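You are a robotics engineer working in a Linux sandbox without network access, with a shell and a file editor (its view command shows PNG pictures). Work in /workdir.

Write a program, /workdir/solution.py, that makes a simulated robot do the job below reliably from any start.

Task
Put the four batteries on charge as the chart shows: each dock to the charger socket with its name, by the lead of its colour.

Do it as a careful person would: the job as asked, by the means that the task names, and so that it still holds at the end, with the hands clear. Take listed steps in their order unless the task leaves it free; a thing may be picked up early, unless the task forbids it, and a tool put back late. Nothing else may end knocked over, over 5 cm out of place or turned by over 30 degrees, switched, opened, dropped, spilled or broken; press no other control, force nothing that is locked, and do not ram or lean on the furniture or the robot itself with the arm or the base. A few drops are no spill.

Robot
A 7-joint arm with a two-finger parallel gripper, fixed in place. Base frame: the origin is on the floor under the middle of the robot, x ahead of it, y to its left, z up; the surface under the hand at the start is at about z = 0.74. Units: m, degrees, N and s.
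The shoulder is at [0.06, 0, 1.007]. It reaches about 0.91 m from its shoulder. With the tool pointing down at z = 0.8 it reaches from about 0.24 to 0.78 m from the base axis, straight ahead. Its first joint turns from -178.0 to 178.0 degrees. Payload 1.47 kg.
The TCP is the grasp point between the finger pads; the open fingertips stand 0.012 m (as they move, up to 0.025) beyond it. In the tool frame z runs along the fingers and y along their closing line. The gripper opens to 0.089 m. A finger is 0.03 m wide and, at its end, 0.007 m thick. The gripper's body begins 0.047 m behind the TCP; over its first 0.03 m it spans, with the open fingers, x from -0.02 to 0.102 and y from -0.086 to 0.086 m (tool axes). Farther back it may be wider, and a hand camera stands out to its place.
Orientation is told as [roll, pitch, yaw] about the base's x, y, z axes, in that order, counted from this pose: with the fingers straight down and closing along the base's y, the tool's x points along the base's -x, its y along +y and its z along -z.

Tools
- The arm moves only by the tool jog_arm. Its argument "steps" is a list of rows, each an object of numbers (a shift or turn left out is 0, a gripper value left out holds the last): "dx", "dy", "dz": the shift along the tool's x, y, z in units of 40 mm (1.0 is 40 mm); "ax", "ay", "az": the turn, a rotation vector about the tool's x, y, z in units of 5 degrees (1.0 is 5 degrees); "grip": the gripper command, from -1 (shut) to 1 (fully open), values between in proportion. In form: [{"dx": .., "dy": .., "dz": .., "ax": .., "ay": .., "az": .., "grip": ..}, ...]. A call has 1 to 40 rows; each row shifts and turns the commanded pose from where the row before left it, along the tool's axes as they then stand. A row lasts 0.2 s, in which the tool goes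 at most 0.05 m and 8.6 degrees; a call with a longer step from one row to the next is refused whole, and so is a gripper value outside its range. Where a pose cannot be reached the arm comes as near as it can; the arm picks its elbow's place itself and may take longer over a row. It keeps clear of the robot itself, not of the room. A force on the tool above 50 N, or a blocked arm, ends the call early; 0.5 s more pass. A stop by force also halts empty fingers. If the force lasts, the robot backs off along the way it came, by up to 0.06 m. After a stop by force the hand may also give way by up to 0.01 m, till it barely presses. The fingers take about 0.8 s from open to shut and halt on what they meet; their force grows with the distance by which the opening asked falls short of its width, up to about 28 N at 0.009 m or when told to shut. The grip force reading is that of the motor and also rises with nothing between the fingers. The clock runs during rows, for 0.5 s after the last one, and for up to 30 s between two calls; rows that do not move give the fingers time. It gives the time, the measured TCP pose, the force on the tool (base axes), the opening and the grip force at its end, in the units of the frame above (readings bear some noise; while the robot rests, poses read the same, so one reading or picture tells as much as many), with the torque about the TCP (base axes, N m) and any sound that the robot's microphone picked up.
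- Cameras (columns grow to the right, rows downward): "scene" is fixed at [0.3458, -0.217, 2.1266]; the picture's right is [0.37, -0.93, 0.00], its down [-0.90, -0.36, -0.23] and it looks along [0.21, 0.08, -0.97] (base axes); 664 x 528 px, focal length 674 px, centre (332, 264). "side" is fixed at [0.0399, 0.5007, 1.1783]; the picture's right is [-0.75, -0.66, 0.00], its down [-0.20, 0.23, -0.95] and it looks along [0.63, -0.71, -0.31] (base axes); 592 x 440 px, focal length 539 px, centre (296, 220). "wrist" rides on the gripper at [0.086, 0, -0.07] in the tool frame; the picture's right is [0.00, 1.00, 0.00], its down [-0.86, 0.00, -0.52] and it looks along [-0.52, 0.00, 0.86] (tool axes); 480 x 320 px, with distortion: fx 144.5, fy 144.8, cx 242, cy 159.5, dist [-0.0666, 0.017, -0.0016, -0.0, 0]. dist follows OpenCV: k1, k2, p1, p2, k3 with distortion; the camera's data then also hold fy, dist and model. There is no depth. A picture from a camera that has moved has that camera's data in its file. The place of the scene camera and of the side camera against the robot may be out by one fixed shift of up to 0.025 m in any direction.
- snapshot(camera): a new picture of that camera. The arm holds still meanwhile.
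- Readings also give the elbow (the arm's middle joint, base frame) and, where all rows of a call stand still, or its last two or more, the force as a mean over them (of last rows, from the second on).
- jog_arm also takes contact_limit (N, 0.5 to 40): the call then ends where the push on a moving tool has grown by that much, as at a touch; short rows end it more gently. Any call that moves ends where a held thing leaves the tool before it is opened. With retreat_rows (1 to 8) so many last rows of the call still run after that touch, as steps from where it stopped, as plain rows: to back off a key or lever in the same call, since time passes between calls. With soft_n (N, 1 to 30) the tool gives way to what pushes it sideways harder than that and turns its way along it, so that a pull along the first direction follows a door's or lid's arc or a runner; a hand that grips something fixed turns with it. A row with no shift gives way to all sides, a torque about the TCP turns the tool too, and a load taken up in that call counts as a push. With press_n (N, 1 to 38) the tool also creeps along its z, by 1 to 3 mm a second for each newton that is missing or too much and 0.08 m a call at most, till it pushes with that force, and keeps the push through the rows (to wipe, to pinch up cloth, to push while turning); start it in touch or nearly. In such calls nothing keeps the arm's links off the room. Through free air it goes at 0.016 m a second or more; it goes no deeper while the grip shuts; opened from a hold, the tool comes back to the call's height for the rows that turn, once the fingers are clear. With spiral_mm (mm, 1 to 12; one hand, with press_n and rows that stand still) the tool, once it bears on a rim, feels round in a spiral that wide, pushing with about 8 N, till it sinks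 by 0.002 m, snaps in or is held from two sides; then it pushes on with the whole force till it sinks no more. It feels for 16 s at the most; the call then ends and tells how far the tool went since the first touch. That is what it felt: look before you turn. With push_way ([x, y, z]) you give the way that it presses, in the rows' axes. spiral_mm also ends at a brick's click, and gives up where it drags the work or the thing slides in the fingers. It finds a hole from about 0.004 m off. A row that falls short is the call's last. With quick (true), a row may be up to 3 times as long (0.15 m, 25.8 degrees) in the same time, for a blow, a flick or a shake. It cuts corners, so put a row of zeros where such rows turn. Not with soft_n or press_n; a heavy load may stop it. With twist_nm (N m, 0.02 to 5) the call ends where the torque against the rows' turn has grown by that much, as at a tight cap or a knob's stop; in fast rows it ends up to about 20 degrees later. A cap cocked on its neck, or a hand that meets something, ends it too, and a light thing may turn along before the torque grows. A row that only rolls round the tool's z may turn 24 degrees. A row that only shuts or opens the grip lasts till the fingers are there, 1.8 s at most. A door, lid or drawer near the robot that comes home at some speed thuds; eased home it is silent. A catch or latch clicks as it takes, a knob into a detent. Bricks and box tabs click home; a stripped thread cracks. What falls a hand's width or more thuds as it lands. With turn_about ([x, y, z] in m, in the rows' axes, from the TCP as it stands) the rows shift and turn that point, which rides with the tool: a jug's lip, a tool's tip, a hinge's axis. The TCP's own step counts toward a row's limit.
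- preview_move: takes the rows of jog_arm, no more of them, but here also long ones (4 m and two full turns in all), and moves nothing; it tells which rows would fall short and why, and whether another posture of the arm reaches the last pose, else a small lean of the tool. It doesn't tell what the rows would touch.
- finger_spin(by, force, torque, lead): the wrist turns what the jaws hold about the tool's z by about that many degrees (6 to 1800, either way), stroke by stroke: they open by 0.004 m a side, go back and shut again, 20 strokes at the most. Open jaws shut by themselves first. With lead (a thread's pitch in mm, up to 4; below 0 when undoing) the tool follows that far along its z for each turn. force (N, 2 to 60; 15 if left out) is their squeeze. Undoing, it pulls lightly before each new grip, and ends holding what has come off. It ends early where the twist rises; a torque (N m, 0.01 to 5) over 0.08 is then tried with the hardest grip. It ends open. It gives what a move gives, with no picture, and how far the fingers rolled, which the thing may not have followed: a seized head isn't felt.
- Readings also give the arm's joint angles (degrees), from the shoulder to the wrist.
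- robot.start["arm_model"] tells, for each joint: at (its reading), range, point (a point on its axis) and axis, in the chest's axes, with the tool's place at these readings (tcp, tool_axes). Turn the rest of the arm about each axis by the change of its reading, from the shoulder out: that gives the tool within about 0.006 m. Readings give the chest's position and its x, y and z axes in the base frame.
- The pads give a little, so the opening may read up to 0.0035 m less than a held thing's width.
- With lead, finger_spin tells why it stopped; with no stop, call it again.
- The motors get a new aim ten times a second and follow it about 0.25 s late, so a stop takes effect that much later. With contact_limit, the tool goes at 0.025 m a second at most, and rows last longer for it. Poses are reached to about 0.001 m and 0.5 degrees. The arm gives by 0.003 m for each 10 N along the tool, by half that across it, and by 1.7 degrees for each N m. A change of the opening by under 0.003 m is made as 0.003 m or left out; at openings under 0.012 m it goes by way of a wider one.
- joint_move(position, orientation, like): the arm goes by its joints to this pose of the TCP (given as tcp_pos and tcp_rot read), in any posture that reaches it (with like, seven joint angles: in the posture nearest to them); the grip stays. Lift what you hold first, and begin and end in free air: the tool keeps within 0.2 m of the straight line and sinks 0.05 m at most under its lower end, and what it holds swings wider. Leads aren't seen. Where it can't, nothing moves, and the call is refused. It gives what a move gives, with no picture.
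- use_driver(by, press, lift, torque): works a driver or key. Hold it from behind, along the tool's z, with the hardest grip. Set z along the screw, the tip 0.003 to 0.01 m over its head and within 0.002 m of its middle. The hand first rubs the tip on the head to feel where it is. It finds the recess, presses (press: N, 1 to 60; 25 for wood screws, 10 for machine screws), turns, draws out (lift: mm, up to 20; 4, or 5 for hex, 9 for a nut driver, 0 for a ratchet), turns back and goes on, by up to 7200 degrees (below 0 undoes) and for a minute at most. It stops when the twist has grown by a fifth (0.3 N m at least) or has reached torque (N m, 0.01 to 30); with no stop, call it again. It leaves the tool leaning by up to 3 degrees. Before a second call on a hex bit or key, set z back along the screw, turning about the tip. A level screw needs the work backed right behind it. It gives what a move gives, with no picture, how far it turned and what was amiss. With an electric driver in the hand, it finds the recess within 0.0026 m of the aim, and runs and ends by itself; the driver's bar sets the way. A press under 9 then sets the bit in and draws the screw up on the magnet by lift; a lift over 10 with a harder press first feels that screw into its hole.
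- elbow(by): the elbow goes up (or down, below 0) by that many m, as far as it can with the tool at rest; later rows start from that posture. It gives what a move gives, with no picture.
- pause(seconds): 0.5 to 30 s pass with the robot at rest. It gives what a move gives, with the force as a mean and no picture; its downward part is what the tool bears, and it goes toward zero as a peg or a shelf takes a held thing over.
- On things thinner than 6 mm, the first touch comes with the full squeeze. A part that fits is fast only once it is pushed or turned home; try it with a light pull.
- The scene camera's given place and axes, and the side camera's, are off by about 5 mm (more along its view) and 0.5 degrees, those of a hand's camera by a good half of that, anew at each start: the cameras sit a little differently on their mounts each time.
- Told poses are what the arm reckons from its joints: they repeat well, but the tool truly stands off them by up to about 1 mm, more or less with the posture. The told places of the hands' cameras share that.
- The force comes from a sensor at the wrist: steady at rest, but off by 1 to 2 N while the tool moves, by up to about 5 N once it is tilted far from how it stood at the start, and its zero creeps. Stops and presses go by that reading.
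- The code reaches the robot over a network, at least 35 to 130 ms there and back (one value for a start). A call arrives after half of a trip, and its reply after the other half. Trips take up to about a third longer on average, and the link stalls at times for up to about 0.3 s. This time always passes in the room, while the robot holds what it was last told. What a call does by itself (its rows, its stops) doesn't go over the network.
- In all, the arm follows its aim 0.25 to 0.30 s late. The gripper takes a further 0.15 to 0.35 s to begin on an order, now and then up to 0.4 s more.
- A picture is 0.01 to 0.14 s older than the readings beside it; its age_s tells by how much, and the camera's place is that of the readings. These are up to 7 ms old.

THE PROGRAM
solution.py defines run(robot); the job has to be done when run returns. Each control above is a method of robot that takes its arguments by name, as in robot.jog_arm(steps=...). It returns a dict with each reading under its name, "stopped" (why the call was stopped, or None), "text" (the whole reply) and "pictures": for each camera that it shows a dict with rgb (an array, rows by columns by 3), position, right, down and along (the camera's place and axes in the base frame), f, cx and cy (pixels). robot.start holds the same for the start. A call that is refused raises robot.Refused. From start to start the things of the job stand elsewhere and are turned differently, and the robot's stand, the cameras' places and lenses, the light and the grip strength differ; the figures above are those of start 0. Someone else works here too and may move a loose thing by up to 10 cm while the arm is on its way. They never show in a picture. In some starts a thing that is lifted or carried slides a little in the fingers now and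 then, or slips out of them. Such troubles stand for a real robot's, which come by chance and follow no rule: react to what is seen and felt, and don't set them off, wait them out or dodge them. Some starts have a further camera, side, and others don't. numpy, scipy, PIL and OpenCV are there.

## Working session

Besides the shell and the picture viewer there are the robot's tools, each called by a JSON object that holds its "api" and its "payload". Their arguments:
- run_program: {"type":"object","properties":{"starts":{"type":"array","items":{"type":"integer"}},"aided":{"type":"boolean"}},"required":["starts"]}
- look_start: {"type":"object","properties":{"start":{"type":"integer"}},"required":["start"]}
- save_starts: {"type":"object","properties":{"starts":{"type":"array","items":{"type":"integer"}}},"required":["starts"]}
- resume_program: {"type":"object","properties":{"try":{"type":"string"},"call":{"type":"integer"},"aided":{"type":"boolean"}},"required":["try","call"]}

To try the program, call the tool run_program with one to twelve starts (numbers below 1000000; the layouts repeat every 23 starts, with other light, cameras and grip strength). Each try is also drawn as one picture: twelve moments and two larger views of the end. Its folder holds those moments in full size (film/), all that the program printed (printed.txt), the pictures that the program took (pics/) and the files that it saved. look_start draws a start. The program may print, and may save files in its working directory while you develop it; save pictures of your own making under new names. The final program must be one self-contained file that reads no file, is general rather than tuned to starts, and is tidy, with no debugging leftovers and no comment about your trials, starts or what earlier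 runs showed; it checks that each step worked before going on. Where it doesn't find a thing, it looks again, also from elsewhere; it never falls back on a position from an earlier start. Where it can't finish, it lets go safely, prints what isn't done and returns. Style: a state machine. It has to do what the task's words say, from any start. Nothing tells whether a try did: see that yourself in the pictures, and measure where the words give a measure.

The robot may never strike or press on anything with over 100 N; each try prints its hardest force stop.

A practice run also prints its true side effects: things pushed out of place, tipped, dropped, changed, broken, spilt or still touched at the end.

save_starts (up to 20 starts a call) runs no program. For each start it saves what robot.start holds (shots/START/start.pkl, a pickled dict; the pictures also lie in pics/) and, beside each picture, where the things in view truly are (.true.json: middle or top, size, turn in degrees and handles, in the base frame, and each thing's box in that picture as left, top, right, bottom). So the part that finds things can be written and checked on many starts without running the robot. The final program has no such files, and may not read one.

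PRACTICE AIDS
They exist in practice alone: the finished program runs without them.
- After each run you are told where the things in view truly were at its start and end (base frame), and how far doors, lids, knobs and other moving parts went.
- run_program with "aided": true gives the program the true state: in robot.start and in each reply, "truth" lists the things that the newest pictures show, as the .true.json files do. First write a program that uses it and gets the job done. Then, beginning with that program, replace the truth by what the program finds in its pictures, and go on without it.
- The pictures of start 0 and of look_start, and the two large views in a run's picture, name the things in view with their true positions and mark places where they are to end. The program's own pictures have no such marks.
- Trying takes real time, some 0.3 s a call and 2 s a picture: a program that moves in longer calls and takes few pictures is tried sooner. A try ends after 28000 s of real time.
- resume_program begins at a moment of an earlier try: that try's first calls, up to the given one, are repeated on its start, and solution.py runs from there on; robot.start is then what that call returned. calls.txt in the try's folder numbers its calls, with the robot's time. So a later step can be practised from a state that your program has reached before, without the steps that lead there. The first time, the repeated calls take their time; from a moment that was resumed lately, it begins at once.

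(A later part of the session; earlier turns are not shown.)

```bash
cd /workdir && cat build.sh && wc -l src/* && cat src/a_head* src/b_view*
```

```text
#!/bin/bash
cd /workdir; cat src/a_head.py src/b_view.py src/c_plug.py src/d_arm.py src/e_job.py src/z_dev.py > solution.py; python3 -m py_compile solution.py
  113 src/a_head.py
  275 src/b_view.py
  233 src/c_plug.py
  253 src/d_arm.py
  410 src/e_job.py
   68 src/t1.py
   28 src/t10.py
   16 src/t11.py
   19 src/t12.py
   17 src/t13.py
   27 src/t2.py
   26 src/t3.py
   18 src/t4.py
   18 src/t5.py
   21 src/t6.py
   14 src/t7.py
    9 src/t8.py
   19 src/t9.py
   93 src/v0.py
   10 src/x1.py
   17 src/x2.py
   13 src/x3.py
   20 src/x4.py
   41 src/z_dev.py
 1778 total
"""Connects each battery dock to the charger socket of its name, by the lead of its colour.

All seeing is done with the wrist camera. Lengths are in metres, angles in degrees, forces in newtons.
The station's frame has its origin on the table under the middle of the charger's face, with x into
the face, y to the left and z up. A plug's frame has x toward its pin.
"""
from contextlib import suppress
from dataclasses import dataclass, field
from functools import cached_property
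from itertools import islice

import cv2
import numpy as np
from scipy import ndimage
from scipy.optimize import least_squares, linear_sum_assignment
from scipy.spatial.transform import Rotation

TABLE = 0.74
COLOURS = ("red", "blue", "yellow", "green")

# The charging station, in its own frame.
DOCKS = np.array([0.217, 0.129, -0.129, -0.217])
PORTS = np.array([0.06, 0.02, -0.02, -0.06])
SOCKET_Z = 0.036
LABEL_HALF, LABEL_FOOT, LABEL_TOP = 0.0375, 0.0434, 0.057
PANEL_HALF, PANEL_FOOT = 0.0833, 0.0139
WORD_HALF, WORD_FOOT, WORD_TOP = 0.0175, 0.0468, 0.0541
STATION_HALF, BOARD_LIP = 0.265, 0.007
STATION_PROFILE = [(-0.002, 0.0), (-0.002, 0.07), (0.02, 0.13), (0.13, 0.13), (0.13, 0.0)]

# A lead: the half sizes of a plug's body, the ends of its pin and sleeve from its middle, the cable.
PLUG_HALF = np.array([0.0133, 0.0065, 0.0065])
PIN_TIP, SLEEVE_END = 0.0228, 0.023
CABLE_LENGTH = 0.28

# The hand, with points on its outline in the tool's frame: fingers, knuckles, body, wrist and camera.
FULL_OPENING, NARROW_OPENING = 0.089, 0.03
FINGER_TIP, FINGER_HALF, FINGER_THICKNESS = 0.0252, 0.015, 0.008
TILT, MAX_HEADING = 20.0, 140.0
HAND_POINTS = np.array([[x, side * y, z] for xs, y, z in [
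    ((-0.015, 0.016), 0.02, 0.024), ((-0.015, 0.016), 0.035, -0.02), ((-0.015, 0.016), 0.056, -0.06),
    ((-0.025, 0.025), 0.05, -0.05), ((-0.038, 0.038), 0.045, -0.15), ((-0.058,), 0.015, -0.09),
    ((-0.058,), 0.015, -0.125), ((-0.06, 0.06), 0.055, -0.22), ((-0.06, 0.06), 0.055, -0.3),
    ((0.09,), 0.014, -0.06), ((0.11,), 0.014, -0.085),
] for x in xs for side in (1, -1)])

# The cells of the table's maps, in the station's frame.
MAP_STEP = 0.0015
MAP_X, MAP_Y = np.arange(-0.45, 0.12, MAP_STEP), np.arange(-0.48, 0.48, MAP_STEP)
WALL_MARGIN = 0.008


def turn(axis, degrees):
    return Rotation.from_euler(axis, degrees, degrees=True).as_matrix()


def hand(heading, tilt=TILT):
    """The tool's axes with the camera on the side of the heading and the fingers leaning that way."""
    return turn("z", heading) @ turn("y", -tilt) @ np.diag([1.0, -1.0, -1.0])


def wrap(degrees):
    return (degrees + 180.0) % 360.0 - 180.0


def bearing(vectors):
    return np.degrees(np.arctan2(vectors[..., 1], vectors[..., 0]))


def corners(half):
    return np.array([[x, y, z] for x in (-1, 1) for y in (-1, 1) for z in (-1, 1)]) * half


def grid(xs, ys, zs):
    return np.squeeze(np.stack(np.meshgrid(xs, ys, zs, indexing="ij"), -1))


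@dataclass
class Frame:
    origin: np.ndarray
    axes: np.ndarray

    @classmethod
    def level(cls, origin, heading):
        return cls(np.array(origin, float), turn("z", heading))

    @property
    def heading(self):
        return float(bearing(self.axes[:, 0]))

    def to_base(self, points):
        return np.asarray(points, float) @ self.axes.T + self.origin

    def from_base(self, points):
        return (np.asarray(points, float) - self.origin) @ self.axes

    def moved(self, shift):
        """This frame shifted along its own axes."""
        return Frame(self.to_base(shift), self.axes)

    def raised(self, height):
        return Frame(self.origin + [0, 0, height], self.axes)

    def at_height(self, height):
        """This frame at a height over the table."""
        return self.raised(TABLE + height - self.origin[2])

    def toward(self, other, share):
        spin = Rotation.from_matrix(self.axes.T @ other.axes).as_rotvec()
        return Frame(self.origin + share * (other.origin - self.origin),
                     self.axes @ Rotation.from_rotvec(share * spin).as_matrix())


# ---------------------------------------------------------------------------------------- pictures

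def sample(image, pixels, outside=np.nan):
    """The image's values at pixel positions of any shape."""
    flat = pixels.reshape(-1, 2)
    padded = np.zeros((-(-len(flat) // 1000) * 1000, 2), np.float32)
    padded[:len(flat)] = flat
    values = cv2.remap(image, padded.reshape(-1, 1000, 2), None, cv2.INTER_LINEAR,
                       borderMode=cv2.BORDER_CONSTANT, borderValue=(outside,) * 4)
    return values.reshape((-1,) + image.shape[2:])[:len(flat)].reshape(pixels.shape[:-1] + image.shape[2:])


def ramp(value, low, high):
    return np.clip((value - low) / (high - low), 0.0, 1.0)


class View:
    """A wrist picture with the hand's pose. The mount corrects the camera's told place and turn."""

    def __init__(self, picture, tool, opening, mount=None, wood=None):
        self.picture, self.tool, self.opening = picture, tool, opening
        self.mount = np.zeros(6) if mount is None else mount
        self.wood = wood
        self.rgb = picture["rgb"].astype(np.float32)
        self.value = self.rgb.max(axis=2)
        u, _, vt = np.linalg.svd(np.array([picture["right"], picture["down"], picture["along"]]).T)
        self.told = Frame(np.array(picture["position"], float), u @ vt)

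    @property
    def camera(self):
        return Frame(self.told.to_base(self.mount[:3]),
                     self.told.axes @ Rotation.from_rotvec(self.mount[3:]).as_matrix())

    def project(self, points):
        pic, local = self.picture, self.camera.from_base(points)
        depth = np.maximum(local[..., 2], 0.4 * np.hypot(local[..., 0], local[..., 1]) + 1e-6)
        x, y = local[..., 0] / depth, local[..., 1] / depth
        k1, k2, p1, p2, k3 = pic.get("dist", np.zeros(5))
        r = x * x + y * y
        gain = 1 + r * (k1 + r * (k2 + r * k3))
        u = x * gain + 2 * p1 * x * y + p2 * (r + 2 * x * x)
        v = y * gain + 2 * p2 * x * y + p1 * (r + 2 * y * y)
        return np.stack([pic["cx"] - 0.5 + pic["f"] * u, pic["cy"] - 0.5 + pic.get("fy", pic["f"]) * v], -1)

    def at(self, image, points, outside=np.nan):
        return sample(image, self.project(points), outside)

    def cover(self, points, grow=0):
        """The mask of the pixels that the convex hull of the points hides."""
        mask = np.zeros(self.value.shape, np.uint8)
        cv2.fillConvexPoly(mask, cv2.convexHull(np.round(self.project(points)).astype(np.int32).reshape(-1, 2)), 1)
        return cv2.dilate(mask, np.ones((2 * grow + 1,) * 2, np.uint8)) > 0

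    @cached_property
    def chroma(self):
        """Log ratios of red and of blue to green, zero on the table's wood whatever the light."""
        logs = np.log((cv2.GaussianBlur(self.rgb, (0, 0), 0.6) + 6) / (self.wood + 6))
        return logs[..., 0] - logs[..., 1], logs[..., 2] - logs[..., 1]

    @cached_property
    def colours(self):
        """For each lead's colour, how fully each pixel has it, from 0 to 1."""
        red, blue = self.chroma
        lit = ramp(self.value / self.wood.max(), 0.15, 0.3)
        masks = {"red": ramp(red + 0.6 * blue, 0.2, 0.65) * ramp(red, 0.05, 0.2) * ramp(blue + 0.3 * red, 0, 0.1),
                 "blue": ramp(blue - 0.5 * red, 0.45, 0.8) * ramp(blue, 0.3, 0.5),
                 "yellow": ramp(-blue - 1.5 * red, 0.18, 0.7) * ramp(-0.35 * blue - abs(red - 0.12 * blue), -0.06, 0.02),
                 "green": ramp(-red, 0.15, 0.52) * ramp(-0.3 * red - blue, -0.05, 0.1)}
        return {name: (mask * lit).astype(np.float32) for name, mask in masks.items()}

    @cached_property
    def clutter(self):
        """How unlike the bare table each pixel is, by its hue or its darkness, from 0 to 1."""
        dark = 1 - ramp(self.value / self.wood.max(), 0.2, 0.35)
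        return np.maximum(ramp(np.hypot(*self.chroma), 0.25, 0.45), dark).astype(np.float32)

    @cached_property
    def hidden(self):
        """The pixels that show the hand itself."""
        inner = self.opening / 2
        sections = [(0.025, inner, inner + 0.008), (0.0, inner, inner + 0.013),
                    (-0.022, inner - 0.001, inner + 0.022), (-0.058, 0.008, max(0.058, inner + 0.04))]
        mask = self.cover(self.tool.to_base(grid([-0.02, 0.03], [-0.055, 0.055], [-0.047, -0.07])))
        for side in (1, -1):
            for pair in zip(sections, sections[1:]):
                mask |= self.cover(self.tool.to_base([[x, side * y, z] for z, *ys in pair for y in ys
                                                      for x in (-0.015, 0.016)]), 1)
        return mask


# ------------------------------------------------------------------------- the station and the mount

def edge(start, end, count, bright):
    """Rows of a point on an edge, the edge's direction and the direction of its brighter side."""
    along = np.subtract(end, start)
    return np.hstack([np.linspace(start, end, count), np.tile(along / np.linalg.norm(along), (count, 1)),
                      np.tile(bright, (count, 1))])


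def finger_edges(opening):
    """The outline of the dark fingers, in the tool's frame, when fully open or at the narrow opening."""
    tip = 0.0113 if opening > 0.06 else 0.0239
    front, back, inner, outer = 0.0158, -0.0137, opening / 2, opening / 2 + 0.0072
    rows = []
    for s in (1, -1):
        rows += [edge([front, s * (inner + 0.0025), tip], [front, s * (inner + 0.005), tip], 3, [0, 0, 1]),
                 edge([0.01, s * inner, tip], [-0.01, s * inner, tip], 5, [0, -s, 0]),
                 edge([back, s * inner, tip - 0.005], [back, s * inner, tip - 0.028], 5, [0, -s, 0]),
                 edge([front, s * outer, tip - 0.003], [front, s * outer, tip - 0.011], 3, [0, s, 0])]
    return np.vstack(rows)


def face_edges():
    """The outlines of the docks' labels and of the charger's panel, in the station's frame."""
    rows = [edge([0, -0.075, PANEL_FOOT], [0, 0.075, PANEL_FOOT], 6, [0, 0, 1])]
    rows += [edge([0, y - 0.034, LABEL_FOOT], [0, y + 0.034, LABEL_FOOT], 5, [0, 0, 1]) for y in DOCKS]
    for s in (1, -1):
        rows.append(edge([0, s * PANEL_HALF, 0.02], [0, s * PANEL_HALF, 0.06], 4, [0, -s, 0]))
        rows += [edge([0, y, LABEL_FOOT + 0.004], [0, y, LABEL_TOP - 0.004], 2, [0, -s, 0])
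                 for y in DOCKS + s * LABEL_HALF]
    return np.vstack(rows)


def edge_pixels(view, frame, edges):
    """Where edge points are expected in the picture, and their normals toward the brighter side."""
    pixels = view.project(frame.to_base(edges[:, :3]))
    along = view.project(frame.to_base(edges[:, :3] + 1e-4 * edges[:, 3:6])) - pixels
    bright = view.project(frame.to_base(edges[:, :3] + 1e-4 * edges[:, 6:])) - pixels
    normals = along[:, ::-1] * [-1, 1] / (np.linalg.norm(along, axis=1, keepdims=True) + 1e-12)
    return pixels, normals * np.sign((normals * bright).sum(axis=1, keepdims=True))


def measure_edges(view, frame, edges, reach):
    """The edge points that show within reach pixels: their model points, pixels and normals."""
    pixels, normals = edge_pixels(view, frame, edges)
    steps = np.arange(-reach - 2, reach + 2.01, 0.25)
    profiles = sample(view.value, pixels[:, None] + steps[:, None] * normals[:, None])
    taps = np.linspace(-2, 2, 17)
    kernel = taps * np.exp(-taps ** 2 / 1.28)
    slopes = np.lib.stride_tricks.sliding_window_view(np.nan_to_num(profiles), 17, axis=1) @ kernel
    peak = slopes.argmax(axis=1)
    found = (np.isfinite(profiles).all(axis=1) & (peak > 0) & (peak < slopes.shape[1] - 1)
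             & (slopes.max(axis=1) > 12 * kernel[taps > 0].sum()))
    slopes, peak = slopes[found], peak[found]
    before, top, after = (slopes[np.arange(len(peak)), peak + k] for k in (-1, 0, 1))
    offsets = -reach + 0.25 * (peak + 0.5 * (before - after) / np.minimum(before - 2 * top + after, -1e-9))
    return edges[found, :3], pixels[found] + offsets[:, None] * normals[found], normals[found]


def measure_ports(view, station):
    """The charger's dark sockets that show, each as two measures like those of an edge."""
    span = np.arange(-0.009, 0.0091, 0.0004)
    patch = grid(0, span, span)
    radius = np.linalg.norm(patch, axis=-1)
    points, pixels = [], []
    for y in PORTS:
        model = np.array([0, y, SOCKET_Z])
        middle = model
        for _ in range(3):
            values = view.at(view.value, station.to_base(middle + patch))
            ground = np.median(values[(radius > 0.007) & (radius < 0.009)])
            darkness = (ground - values) * (radius < 0.0075)
            if not darkness.max() > 0.2 * ground:
                break
            weights = np.maximum(darkness - 0.3 * darkness.max(), 0)
            middle = middle + np.tensordot(weights, patch, 2) / weights.sum()
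        else:
            points += [model] * 2
            pixels += [view.project(station.to_base(middle))] * 2
    return np.reshape(points, (-1, 3)), np.reshape(pixels, (-1, 2)), np.tile(np.eye(2), (len(points) // 2, 1))


def misfit(view, frame, measures):
    points, pixels, normals = measures
    return ((view.project(frame.to_base(points)) - pixels) * normals).sum(axis=1)


def rough_mount(view):
    """The shift of the camera that lays the fingers' outline best on the picture."""
    edges = finger_edges(view.opening)
    image = cv2.GaussianBlur(np.minimum(view.value, 0.8 * np.median(view.value)), (0, 0), 0.8)
    span = np.arange(-0.012, 0.0121, 0.001)
    shifts = grid(span, span, span[::2]).reshape(-1, 3)
    view.mount = np.zeros(6)
    normals = edge_pixels(view, view.tool, edges)[1]
    pixels = view.project(view.tool.to_base(edges[:, :3]) - (shifts @ view.told.axes.T)[:, None])
    contrast = (sample(image, pixels + 1.5 * normals, 0) - sample(image, pixels - 1.5 * normals, 0)).mean(axis=1)
    return np.r_[shifts[contrast.argmax()], np.zeros(3)]


def rough_station(view):
    """The station's frame from the light and dark pattern of its face, or None."""
    step = 0.003
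    span = np.arange(-85, 86) * step
    panel = np.abs(span) < PANEL_HALF
    labels = np.abs(span[:, None] - DOCKS).min(axis=1) < LABEL_HALF
    pattern = {0.006: np.zeros_like(panel), 0.024: panel, 0.0495: panel | labels, 0.066: panel}
    template = np.stack(list(pattern.values()), -1).astype(np.float32).reshape(1, -1)
    image = cv2.GaussianBlur(view.value, (0, 0), 0.7)
    best, station = 0.5, None
    for heading in np.arange(-30, 31, 2):
        places = grid(np.arange(0.45, 0.9, 0.002), np.arange(-0.65, 0.65, step), TABLE) @ turn("z", heading).T
        seen = np.stack([view.at(image, places + [0, 0, z], 40) for z in pattern], -1)
        scores = cv2.matchTemplate(seen.reshape(len(seen), -1), template, cv2.TM_CCOEFF_NORMED)[:, ::len(pattern)]
        row, column = np.unravel_index(scores.argmax(), scores.shape)
        if scores[row, column] > best:
            best, station = scores[row, column], Frame.level(places[row, column + len(span) // 2], heading)
    return station


def adjust(views, mount, station):
    """Fits the camera's mount and the station's frame to all views together; None if they fit badly."""
    spread = np.array([0.004] * 3 + [0.007] * 3)
    state = np.r_[mount, station.origin, station.heading]

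    def unpack(x):
        for view in views:
            view.mount = x[:6]
        return Frame.level(x[6:9], x[9])

    for reach in (6, 4, 3, 2, 1.5):
        station = unpack(state)
        fingers = [measure_edges(v, v.tool, finger_edges(v.opening), min(reach, 2)) for v in views]
        faces = [measure_edges(v, station, face_edges(), reach) for v in views]
        ports = [measure_ports(v, station) for v in views]

        def residuals(x):
            frame = unpack(x)
            return np.concatenate([misfit(v, v.tool, m) / 0.6 for v, m in zip(views, fingers)]
                                  + [misfit(v, frame, m) / 0.4 for v, m in zip(views, faces)]
                                  + [misfit(v, frame, m) / 0.2 for v, m in zip(views, ports) if reach < 4]
                                  + [x[:6] / spread, [(x[8] - TABLE) / 0.0003]])

        state = least_squares(residuals, state, x_scale=np.r_[spread, [0.003] * 3, 1], loss="soft_l1").x
    station = unpack(state)
    errors = np.abs(np.concatenate([misfit(v, station, m) for v, m in zip(views, ports)]))
    return (state[:6], station) if (errors < 0.7).sum() >= 16 else None


def wood_colour(view, station):
    pixels = view.at(view.rgb, station.to_base(grid(np.arange(-0.25, -0.03, 0.004), np.arange(-0.2, 0.2, 0.004), 0)))
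    return np.nanmedian(pixels.reshape(-1, 3), axis=0)


def read_station(views, station):
    """For each lead's colour, the places of its dock and of the charger's socket with the dock's name."""
    def face(y, half, foot, top):
        points = station.to_base(grid(0, y + np.linspace(half, -half, 160), np.linspace(top, foot, 24)))
        nearest = min(views, key=lambda view: np.linalg.norm(view.camera.origin - points[80, 12])
                      + np.isnan(view.at(view.value, points)).any())
        return nearest, points.transpose(1, 0, 2)

    hues, names = [], []
    for y in DOCKS:
        view, points = face(y, LABEL_HALF - 0.003, LABEL_FOOT + 0.0018, LABEL_TOP - 0.0015)
        hues.append([view.at(view.colours[colour], points, 0).mean() for colour in COLOURS])
        label = view.at(view.rgb, points, 0)
        ground = np.median(np.hstack([label[:, :10], label[:, -10:]]), axis=(0, 1))
        ink = np.abs((label - ground).sum(axis=2))
        columns = np.flatnonzero(ink.mean(axis=0) > 0.4 * np.percentile(ink.mean(axis=0), 90))
        names.append(cv2.GaussianBlur(cv2.resize(ink[:, columns[0]:columns[-1] + 1], (144, 20)), (0, 0), 2))
    likeness = np.zeros((4, 4))
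    for j, y in enumerate(PORTS):
        view, points = face(y, WORD_HALF / 0.9, WORD_FOOT - 0.0007, WORD_TOP + 0.0007)
        ink = -view.at(view.value, points, 0)
        for i, name in enumerate(names):
            likeness[i, j] = max(cv2.matchTemplate(ink, cv2.resize(name, (width, 20)), cv2.TM_CCOEFF_NORMED).max()
                                 for width in (136, 140, 144, 148))
    docks, colours = linear_sum_assignment(hues, maximize=True)
    ports = linear_sum_assignment(likeness, maximize=True)[1]
    if np.array(hues)[docks, colours].min() < 0.15 or likeness[docks, ports].mean() < 0.45:
        return None
    return {COLOURS[c]: (DOCKS[d], PORTS[p]) for d, c, p in zip(docks, colours, ports)}
```

```bash
cd /workdir && cat src/c_plug*
```

```text
# ------------------------------------------------------------------------------------------- plugs

@dataclass
class Plug:
    colour: str
    frame: Frame
    match: float

    @property
    def sure(self):
        """Whether this is a plug, and not merely some piece of its lead."""
        return self.match > 0.64


def other_colours(view, colour):
    return np.max([mask for name, mask in view.colours.items() if name != colour], axis=0)


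def outline(view, frame, pixels):
    """How fully a plug's body in this frame would cover each of the pixels."""
    points = view.project(frame.to_base(corners(PLUG_HALF)))
    hull = points[cv2.convexHull(points.astype(np.float32), returnPoints=False)[:, 0]]
    sides = np.roll(hull, -1, axis=0) - hull
    normals = sides[:, ::-1] * [1, -1] / (np.linalg.norm(sides, axis=1, keepdims=True) + 1e-9)
    distance = (pixels @ normals.T - (hull * normals).sum(axis=1)).max(axis=1)
    return 1 / (1 + np.exp(np.clip(distance / 0.45, -30, 30)))


def sleeve_light(view, frame):
    """How bright it is, against the table, where this frame's plug would have its black sleeve."""
    points = frame.to_base(grid(np.linspace(-0.021, -0.016, 4), [-0.001, 0.001], 0.002))
    return view.at(view.value, points, 255).mean() / view.wood.max()


def tail_score(view, mask, frame):
    """How much there is of a sleeve and of a cable behind this frame's plug."""
    ray = grid(np.linspace(-0.006, -0.022, 6), 0, -0.002)
    cable = max(view.at(mask, frame.to_base(ray @ turn("z", angle).T - [SLEEVE_END, 0, 0]), 0).mean()
                for angle in range(-40, 41, 8))
    return min(2 * cable, 1.0) - 1.5 * min(sleeve_light(view, frame), 1.0)


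def fit_plug(view, colour, mask, point):
    """The plug that lies on the table near this point. What another lead covers does not count."""
    rows, columns = np.nonzero(view.cover(point + corners(np.array([0.02, 0.02, 0.007])), 1))
    pixels, seen = np.stack([columns, rows], -1), mask[rows, columns]
    weights = 1 - 0.9 * cv2.dilate(other_colours(view, colour), np.ones((3, 3)))[rows, columns]

    def frame_of(x):
        return Frame.level([x[0], x[1], point[2]], x[2])

    def residuals(x):
        return weights * (outline(view, frame_of(x), pixels) - seen)

    starts = sorted(([*point[:2], heading] for heading in range(0, 180, 15)), key=lambda x: (residuals(x) ** 2).sum())
    best = min((least_squares(residuals, x, x_scale=[0.001, 0.001, 5], max_nfev=20) for x in starts[:3]),
               key=lambda result: result.cost).x
    covered = outline(view, frame_of(best), pixels)
    match = (weights * covered * seen).sum() / max((np.sqrt(weights) * covered ** 2).sum(), 1e-6)
    frame = max(frame_of(best), frame_of(best + [0, 0, 180]), key=lambda way: tail_score(view, mask, way))
    return Plug(colour, frame, float(match - 0.2 * ramp(sleeve_light(view, frame), 0.4, 1.1)))


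def socket_frame(station, y):
    """The frame of a plug that is home in the socket at this place."""
    return Frame(station.to_base([-PLUG_HALF[0], y, SOCKET_Z]), station.axes)


def station_cover(view, station, taken):
    """The pixels that show the station or the plugs in the sockets at the places taken."""
    mask = np.zeros(view.value.shape, bool)
    ends = np.linspace(-STATION_HALF, STATION_HALF, 13)
    for span in zip(ends, ends[1:]):
        mask |= view.cover(station.to_base([[x, y, z] for x, z in STATION_PROFILE for y in span]))
    for y in taken:
        mask |= view.cover(socket_frame(station, y).to_base(corners(PLUG_HALF + [0.005, 0.002, 0.002])), 1)
    return mask


def find_plugs(view, station, colour, taken):
    """The places in the view that look most like loose plugs of one colour, the best first."""
    mask = view.colours[colour] * ~station_cover(view, station, taken)
    places = station.to_base(grid(MAP_X, MAP_Y, PLUG_HALF[2]))
    disc = cv2.getStructuringElement(cv2.MORPH_ELLIPSE, (9, 9)).astype(np.float32)
    own, others = (cv2.filter2D(view.at(image, places, 0), -1, disc / disc.sum())
                   for image in (mask, other_colours(view, colour)))
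    fullness = own / (1 - np.minimum(others, 0.4))
    plugs = []
    while len(plugs) < 5 and fullness.max() > 0.25:
        peak = places[fullness > 0.97 * fullness.max()][0]
        plugs.append(fit_plug(view, colour, mask, peak))
        fullness[(np.abs(plugs[-1].frame.from_base(places)) < PLUG_HALF + 0.005).all(axis=-1)] = 0
        fullness[np.linalg.norm(places - peak, axis=-1) < 0.005] = 0
    return distinct(plugs)


def distinct(plugs):
    """The best matching of every group of plugs that overlap, the best first."""
    kept = []
    for plug in sorted(plugs, key=lambda plug: -plug.match):
        if all((np.abs(other.frame.from_base(plug.frame.origin)) > [0.022, 0.011, 1]).any() for other in kept):
            kept.append(plug)
    return kept


def find_end(view, colour, frame, end):
    """How far along the frame's x a plug lies from it, by its front (1) or rear (-1) edge; None if none is there."""
    shifts = np.arange(-0.011, 0.0081, 0.0002)
    strip = grid(end * PLUG_HALF[0] + shifts, np.linspace(-0.004, 0.004, 5), PLUG_HALF[2])
    offsets = grid(end * np.arange(0.0003, 0.003, 0.0006), 0, 0)[:, None, None]
    coloured = ramp(view.colours[colour], 0.03, 0.15)

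    def mean(image, side):
        return view.at(image, frame.to_base(strip + side * offsets), 0).mean(axis=(0, 2))

    best = (mean(coloured * view.value, -1) - mean(coloured * view.value, 1)).argmax()
    return float(shifts[best]) if mean(coloured, -1)[best] > 0.7 and 0 < best < len(shifts) - 1 else None


def seat_gap(view, station, colour, y):
    """How far a plug of this colour stands off the face at this socket; None if none sticks in it."""
    shift = find_end(view, colour, socket_frame(station, y), -1)
    return None if shift is None else -shift


# ------------------------------------------------------------------------------------------- table

@dataclass
class CablePoint:
    frame: Frame
    length: float
    shown: bool


class Table:
    """What several views show of the table, as maps in the station's frame."""

    def __init__(self, views, station, taken):
        self.station = station
        self.cells = grid(MAP_X, MAP_Y, 0.002)
        places = station.to_base(self.cells)
        pixels = [view.project(places) for view in views]
        merits = [(sample((view.hidden | station_cover(view, station, taken)).astype(np.float32), uv, 1) < 0.01)
                  / np.linalg.norm(places - view.camera.origin, axis=-1) for view, uv in zip(views, pixels)]
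        best, self.shown = np.argmax(merits, axis=0), np.max(merits, axis=0) > 0

        def layers(images):
            return np.array([sample(image, uv, 0) * (merit > 0) for image, uv, merit in zip(images, pixels, merits)])

        def mosaic(images):
            return np.take_along_axis(layers(images), best[None], 0)[0]

        self.colours = {colour: mosaic([view.colours[colour] for view in views]) for colour in COLOURS}
        self.foreign = {colour: layers([other_colours(view, colour) for view in views]).max(axis=0)
                        for colour in COLOURS}
        self.clutter = np.where(self.shown, mosaic([view.clutter for view in views]), np.float32(0.5))
        self.heights = self._heights(*(mosaic([view.chroma[k] for view in views]) for k in (0, 1)))

    def _heights(self, red, blue):
        """The heights of what the hand must keep clear of: bulky things, the station and the walls."""
        plain = np.max(list(self.colours.values()), axis=0) < 0.2
        disc = cv2.getStructuringElement(cv2.MORPH_ELLIPSE, (17, 17))
        bulky = cv2.morphologyEx(((np.hypot(red, blue) > 0.3) & (red > 0) & plain).astype(np.uint8),
                                 cv2.MORPH_OPEN, disc)
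        heights = np.minimum(1.5 * MAP_STEP * cv2.distanceTransform(bulky, cv2.DIST_L2, 3), 0.12) - (bulky == 0)
        x, y = self.cells[..., 0], np.abs(self.cells[..., 1])
        board = y < STATION_HALF + 0.01
        heights[board & (x > -BOARD_LIP - 0.002)] = 0.016
        heights[board & (x > -0.005)] = 0.088
        heights[board & (x > 0) & (y > PANEL_HALF - 0.01)] = 0.122
        heights[board & (x > 0.03) & (y > PANEL_HALF - 0.01)] = 0.155
        rows = self.shown & (x > -0.25) & (x < -0.02)
        grey = (rows & plain & (blue > 0.12)).sum(axis=0) > 0.6 * np.maximum(rows.sum(axis=0), 20)
        grey = ndimage.binary_opening(grey, np.ones(12))
        for side in (1, -1):
            if (grey & (side * MAP_Y > 0.1)).any():
                heights[:, side * MAP_Y > np.abs(MAP_Y[grey & (side * MAP_Y > 0.1)]).min() - WALL_MARGIN] = 9
        return heights.astype(np.float32)

    def at(self, layer, points, outside=0.0):
        local = self.station.from_base(points)
        return sample(layer, (local[..., 1::-1] - [MAP_Y[0], MAP_X[0]]) / MAP_STEP, outside)

    def is_clear(self, *path):
        """Whether the hand, at a narrow opening, passes through these frames without meeting anything."""
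        frames = [a.toward(b, share) for a, b in zip(path, path[1:]) for share in np.arange(0, 1, 0.2)] + [path[-1]]
        points = np.array([frame.to_base(HAND_POINTS) for frame in frames])
        return bool((points[..., 2] - TABLE > self.at(self.heights, points, -1)).all())

    def crowding(self, colour, points):
        """How much lies around these points, leaving out the lead of this colour."""
        foreign = self.clutter * (1 - ramp(cv2.dilate(self.colours[colour], np.ones((5, 5))), 0.1, 0.3))
        return self.at(cv2.GaussianBlur(foreign, (0, 0), 0.02 / MAP_STEP), points, 1)

    def touching(self, colour):
        """The colours of the leads that cross or touch the lead of this colour."""
        own = ndimage.binary_dilation(self.colours[colour] > 0.2, iterations=4) & (self.heights < 0)
        return {other for other in COLOURS if other != colour and (self.colours[other][own] > 0.2).sum() > 5}

    def trace(self, plug, length):
        """The cable's course from the plug on. Each frame's x points back toward the plug."""
        mask, step = self.colours[plug.colour], 0.005
        frame = plug.frame.moved([-SLEEVE_END, 0, -0.0045])
        ray, across = grid(np.linspace(-0.004, -0.014, 5), 0, 0), grid(0, np.linspace(-0.004, 0.004, 9), 0)
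        course, lost = [], 0
        while len(course) * step < length and lost < 5:
            options = [Frame.level(frame.origin, frame.heading + angle) for angle in range(-36, 37, 6)]
            scores = self.at(mask, np.array([option.to_base(ray) for option in options])).mean(axis=1)
            scores = (scores + 0.25) * np.cos(np.radians(np.arange(-36, 37, 6)) * 0.7)
            frame = options[scores.argmax()].moved([-step, 0, 0])
            profile = self.at(mask, frame.to_base(across))
            shown = profile.max() > 0.12
            if shown:
                frame = frame.moved(profile @ across / profile.sum())
            lost = 0 if shown else lost + 1
            course.append(CablePoint(frame, (len(course) + 1) * step, shown))
        return course[:len(course) - lost]

    def curl(self, plug):
        """How far the cable turns to the left on its way from this plug. It is positive for a lead's left plug."""
        headings = [plug.frame.heading] + [point.frame.heading for point in self.trace(plug, 0.6 * CABLE_LENGTH)]
        return wrap(np.diff(headings)).sum()

    def lying_on(self, plug):
        """The colours of the leads that cross over this plug's half of its cable."""
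        course = [point.frame for point in self.trace(plug, CABLE_LENGTH / 2)]
        if not course:
            return set()
        points = np.array([frame.to_base(grid([0.0025, 0.00125, 0, -0.00125], 0, 0)) for frame in course])
        own = self.at(self.colours[plug.colour], points)
        return {colour for colour in COLOURS if (self.at(self.colours[colour], points) > own + 0.12).any()}
```

```bash
cd /workdir && cat src/d_arm*
```

```text
# ------------------------------------------------------------------------------------------- plans

TRAVEL_Z = 0.11
ARC_DEPTH, STAGE_DEPTH, MAX_DEPTH = -0.15, -0.225, -0.385
MAX_CLUTTER, GRIP_BACK = 35.0, -0.0044


@dataclass
class Lead:
    """What is known of one lead. Its two sockets are places along the station's face, the right one first."""
    colour: str
    station: Frame
    sockets: list
    seated: set = field(default_factory=set)
    plugs: list = field(default_factory=list)
    bad_grips: list = field(default_factory=list)
    setbacks: int = 0
    misses: int = 0
    jams: int = 0
    stagings: int = 0

    @property
    def open_sockets(self):
        return [y for y in self.sockets if y not in self.seated]

    @property
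    def anchor(self):
        """Where the cable leaves the plug that is in a socket; None if the lead is loose."""
        return socket_frame(self.station, min(self.seated)).to_base([-SLEEVE_END, 0, 0]) if self.seated else None

    @property
    def places(self):
        """Where the loose plugs lie, in the station's frame."""
        return [self.station.from_base(plug.frame.origin)[:2] for plug in self.plugs]

    @property
    def tolerance(self):
        """How much clutter the fingers may meet, which grows with each setback."""
        return MAX_CLUTTER + 10 * self.setbacks

    def rest_heading(self, point):
        """The heading against the station that the cable gives a loose plug at this point."""
        if not self.seated:
            return 0.0
        side = 1 if self.sockets[0] in self.seated else -1
        return side * (side * (bearing(point - self.anchor) - self.station.heading) % 360 - 70)

    def winding(self, frame):
        """A loose plug's heading against the station, counted the way round that leaves no loop in the cable."""
        rest = self.rest_heading(frame.origin)
        return rest + wrap(frame.heading - self.station.heading - rest)

    def tethered(self, point, length):
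        """The nearest point to this one that a length of cable reaches from the anchor, if there is one."""
        if not self.seated:
            return point
        offset = point - self.anchor
        return self.anchor + offset * min(length / np.linalg.norm(offset), 1)

    def blocks(self, other):
        """Whether this lead is loose and has a plug where the other will pass or come to lie."""
        arc = [[x, y] for x in (0, 0.6 * ARC_DEPTH) for y in other.sockets] + [[ARC_DEPTH, np.mean(other.sockets)]]
        hull = cv2.convexHull(np.float32(other.places + arc))
        return self is not other and not self.seated and any(
            x > STAGE_DEPTH + 0.035 and cv2.pointPolygonTest(hull, (x, y), True) > -0.025 for x, y in self.places)


@dataclass
class Grip:
    pose: Frame
    opening: float
    clutter: float


@dataclass
class Transfer:
    grip: Grip
    path: list


def grip_pose(point, heading, tilt):
    """The tool's pose with the fingertips just clear of the table, either side of this point."""
    axes = hand(heading, tilt)
    height = 0.0008 - FINGER_TIP * axes[2, 2] + FINGER_HALF * abs(axes[2, 0])
    return Frame(point - FINGER_TIP * axes[:, 2], axes).at_height(height)


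def can_reach(table, pose):
    """Whether the hand can turn to this pose's heading over the table and come down to it."""
    above = pose.at_height(TRAVEL_Z)
    return (abs(wrap(pose.heading - bearing(pose.origin))) < MAX_HEADING
            and table.is_clear(turning_place(table.station, above), above, pose))


def turning_place(station, pose):
    """A place near this pose, away from the station and the table's sides, with the hand facing the station."""
    x, y, z = station.from_base(pose.origin)
    return Frame(station.to_base([min(x, -0.075), np.clip(y, -0.15, 0.15), z]), hand(station.heading))


def plan_grip(view, table, plug):
    """The grip on a plug's body whose fingers meet the least clutter; None if the hand has no room."""
    cells = grid(np.arange(-0.022, 0.0145, 0.001), np.arange(-0.035, 0.0355, 0.001), -0.004)
    others = view.clutter * ~view.cover(plug.frame.to_base(corners(PLUG_HALF)), 2)
    clutter = view.at(others, plug.frame.to_base(cells), 0) * (np.abs(cells[..., 1]) > 0.006)
    options = []
    for opening in (0.019, 0.022, 0.025, 0.028):
        play = (opening - 0.019) / 2
        for offset in np.arange(-play, play + 1e-4, 0.0015):
            met = clutter[np.abs(cells[..., 1] - offset) < opening / 2 + FINGER_THICKNESS].sum()
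            pose = grip_pose(plug.frame.to_base([GRIP_BACK, offset, 0]), plug.frame.heading, TILT)
            options.append((met + 1500 * (abs(offset) - play), Grip(pose, opening, met)))
    grip = min(options, key=lambda option: option[0])[1]
    return grip if can_reach(table, grip.pose) else None


def cable_grips(table, lead, plug, span, ideal):
    """The grips on a cable within a span of lengths from its plug, the best first, each with its cable point."""
    across = np.arange(-0.019, 0.0195, 0.001)
    cells = grid(np.arange(-0.017, 0.0175, 0.001), across, 0)
    options = []
    for point in table.trace(plug, span[1]):
        places = point.frame.to_base(cells)
        met = (table.at(table.clutter, places, 1) * (np.abs(across) > 0.007)
               + table.at(table.foreign[lead.colour], places) * (1 + (np.abs(across) < 0.011))).sum()
        failures = sum(np.linalg.norm(point.frame.origin - bad) < 0.02 for bad in lead.bad_grips)
        if point.shown and point.length > span[0] and met < lead.tolerance:
            for heading in (point.frame.heading, point.frame.heading + 180):
                for tilt in (0, 15, -15):
                    cost = (met + 100 * failures + 1000 * abs(point.length - ideal)
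                            + abs(tilt) + 0.1 * abs(wrap(heading)))
                    options.append((cost, point, Grip(grip_pose(point.frame.origin, heading, tilt), 0.022, met)))
    options.sort(key=lambda option: option[0])
    return ((grip, point) for _, point, grip in options if can_reach(table, grip.pose))


def plug_places(table, lead, near):
    """Frames on the table in which one of the lead's plugs can be laid down and taken up again, the best first."""
    station = table.station
    points = station.to_base(grid(np.arange(-0.23, -0.07, 0.01), np.arange(-0.18, 0.181, 0.01), PLUG_HALF[2]))
    points = points.reshape(-1, 3)
    headings = lead.rest_heading(points) + np.zeros(len(points))
    costs = 20 * table.crowding(lead.colour, points) + 5 * np.linalg.norm(points - near, axis=1) + (headings / 90) ** 2
    for plug in lead.plugs:
        costs += 2 - 2 * ramp(np.linalg.norm(points - plug.frame.origin, axis=1), 0.03, 0.05)
    if lead.seated:
        costs += 100 * (np.abs(np.linalg.norm(points - lead.anchor, axis=1) - 0.165) > 0.045)
    frames = [Frame.level(points[i], station.heading + headings[i]) for i in costs.argsort()[:40]]
    return [frame for frame in frames
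            if all(can_reach(table, grip_pose(frame.origin, frame.heading + swing, TILT)) for swing in (-25, 25))]


def lead_places(table, lead):
    """Frames for the plugs of a lead that is laid down whole behind the connected ones, the best first."""
    station, lane = table.station, np.mean(lead.sockets)
    options = [(y, heading) for y in np.arange(-0.19, 0.191, 0.01) for heading in (-30, -15, 0, 15, 30)]
    frames = [Frame.level(station.to_base([STAGE_DEPTH, y, 0]), station.heading + heading) for y, heading in options]
    footprint = grid([-0.13, -0.09, -0.05, -0.01, 0.01], [-0.03, 0, 0.03], 0).reshape(-1, 3)
    points = np.array([frame.to_base(footprint) for frame in frames])
    costs = (100 * table.crowding(lead.colour, points).mean(axis=1)
             + 100 * (np.abs(station.from_base(points)[..., 1]) > 0.225).any(axis=1)
             + [5 * abs(y - lane) + abs(heading) / 60 for y, heading in options])
    return [frames[i] for i in costs.argsort()[:12]]


def plan_transfer(table, lead, plugs, span, ideal, places):
    """How to lift a lead by its cable till these plugs hang, and lay them down at one of the places; or None."""
    for grip, point in islice(cable_grips(table, lead, plugs[0], span, ideal), 30):
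        start, rest = point.frame.origin, CABLE_LENGTH - point.length
        tail = SLEEVE_END + (max(point.length, rest) - 0.015 if len(plugs) > 1 else point.length)
        pointing = bearing(np.mean([plug.frame.origin for plug in plugs], axis=0) - start)
        height = tail + PIN_TIP + 0.04
        top = start + (0.25 * (lead.anchor - start) * [1, 1, 0] if lead.seated else 0) + [0, 0, height]
        for place in places:
            swing = wrap(place.heading - pointing)
            if abs(wrap(grip.pose.heading) + swing) > 125:
                continue
            place = place.at_height(start[2] - TABLE + 0.002)
            place = place.moved([max(MAX_DEPTH - table.station.from_base(place.to_base([-tail, 0, 0]))[0], 0), 0, 0])
            arc = [[0, 0, height], [0, 0, tail + 0.01]] + [[-tail * np.cos(a), 0, tail * np.sin(a)] for a in (1, 0.5, 0)]
            spins = [np.eye(3)] + [turn("z", swing)] * len(arc)
            path = [Frame(lead.tethered(stop, rest - 0.025) + spin @ (grip.pose.origin - start), spin @ grip.pose.axes)
                    for stop, spin in zip([top, *place.to_base(arc)], spins)]
            path[-1] = path[-1].at_height(grip.pose.origin[2] - TABLE + 0.002)
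            if table.is_clear(grip.pose, *path) and can_reach(table, path[-1]):
                return Transfer(grip, path)
    return None


# --------------------------------------------------------------------------------------------- arm

class Arm:
    """The robot's controls in terms of frames."""

    FINGERS_DOWN = np.diag([-1.0, 1.0, -1.0])

    def __init__(self, robot):
        self.robot = robot
        self.grip, self.snapped = 1.0, False
        self._take(robot.start)

    def _take(self, reply):
        self.tool = Frame(np.array(reply["tcp_pos"], float), turn("xyz", reply["tcp_rot"]) @ self.FINGERS_DOWN)
        self.opening, self.joints = reply["width"], reply["joint angles"]
        self.force = np.array(reply["contact_force"], float)
        self.snapped |= "snap" in reply["text"]
        return reply["stopped"]

    def _rows(self, start, end, step):
        shift = end.origin - start.origin
        spin = Rotation.from_matrix(start.axes.T @ end.axes).as_rotvec()
        count = int(max(1, np.ceil(np.linalg.norm(shift) / step), np.ceil(np.degrees(np.linalg.norm(spin)) / 7)))
        rows = []
        for i in range(count):
            axes = start.axes @ Rotation.from_rotvec(spin * i / count).as_matrix()
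            values = np.r_[axes.T @ shift / 0.04, np.degrees(spin) / 5] / count
            rows.append(dict(zip(("dx", "dy", "dz", "ax", "ay", "az"), values.tolist()), grip=self.grip))
        return rows

    def move(self, *path, step=0.035, **options):
        """Goes through the frames in straight lines. Tells whether it got there without being stopped."""
        rows = [row for a, b in zip((self.tool,) + path, path) for row in self._rows(a, b, step)]
        for i in range(0, len(rows), 40):
            if self._take(self.robot.jog_arm(steps=rows[i:i + 40], **options)):
                return False
        return np.linalg.norm(self.tool.origin - path[-1].origin) < 0.005

    def nudge(self, shift):
        """Shifts the commanded pose, so that a blocked tool pushes harder, and lets the force settle."""
        rows = self._rows(self.tool, Frame(self.tool.origin + shift, self.tool.axes), 0.004)
        self._take(self.robot.jog_arm(steps=rows + [{"grip": self.grip}] * 2))

    def rock(self, point):
        """Tips the tool up and down about a point while it keeps pushing, which frees a pin that binds."""
        rows = [{"ay": share, "grip": self.grip} for share in (0.5, 0.5, 0, -1, -0.5, -0.5, 0, 1, 0, 0)]
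        self._take(self.robot.jog_arm(steps=rows, turn_about=self.tool.from_base(point).tolist()))

    def jaws(self, opening):
        self.grip = float(np.clip(2 * opening / FULL_OPENING - 1, -1, 1))
        self._take(self.robot.jog_arm(steps=[{"grip": self.grip}] * 2))

    def settle(self, pose):
        """Takes the posture with the elbow up and the wrist unwound, if the arm has drifted from it and can."""
        if max(abs(self.joints[2]), abs(self.joints[4]) / 8, abs(self.joints[6]) / 8) > 12:
            angles = Rotation.from_matrix(pose.axes @ self.FINGERS_DOWN).as_euler("xyz", degrees=True)
            with suppress(self.robot.Refused):
                self._take(self.robot.joint_move(position=pose.origin.tolist(), orientation=angles.tolist(),
                                                 like=[float(bearing(pose.origin)), 5, 0, 125, 0, 30, 0]))

    def look(self, mount=None, wood=None):
        return View(self.robot.snapshot(camera="wrist")["pictures"]["wrist"], self.tool, self.opening, mount, wood)
```

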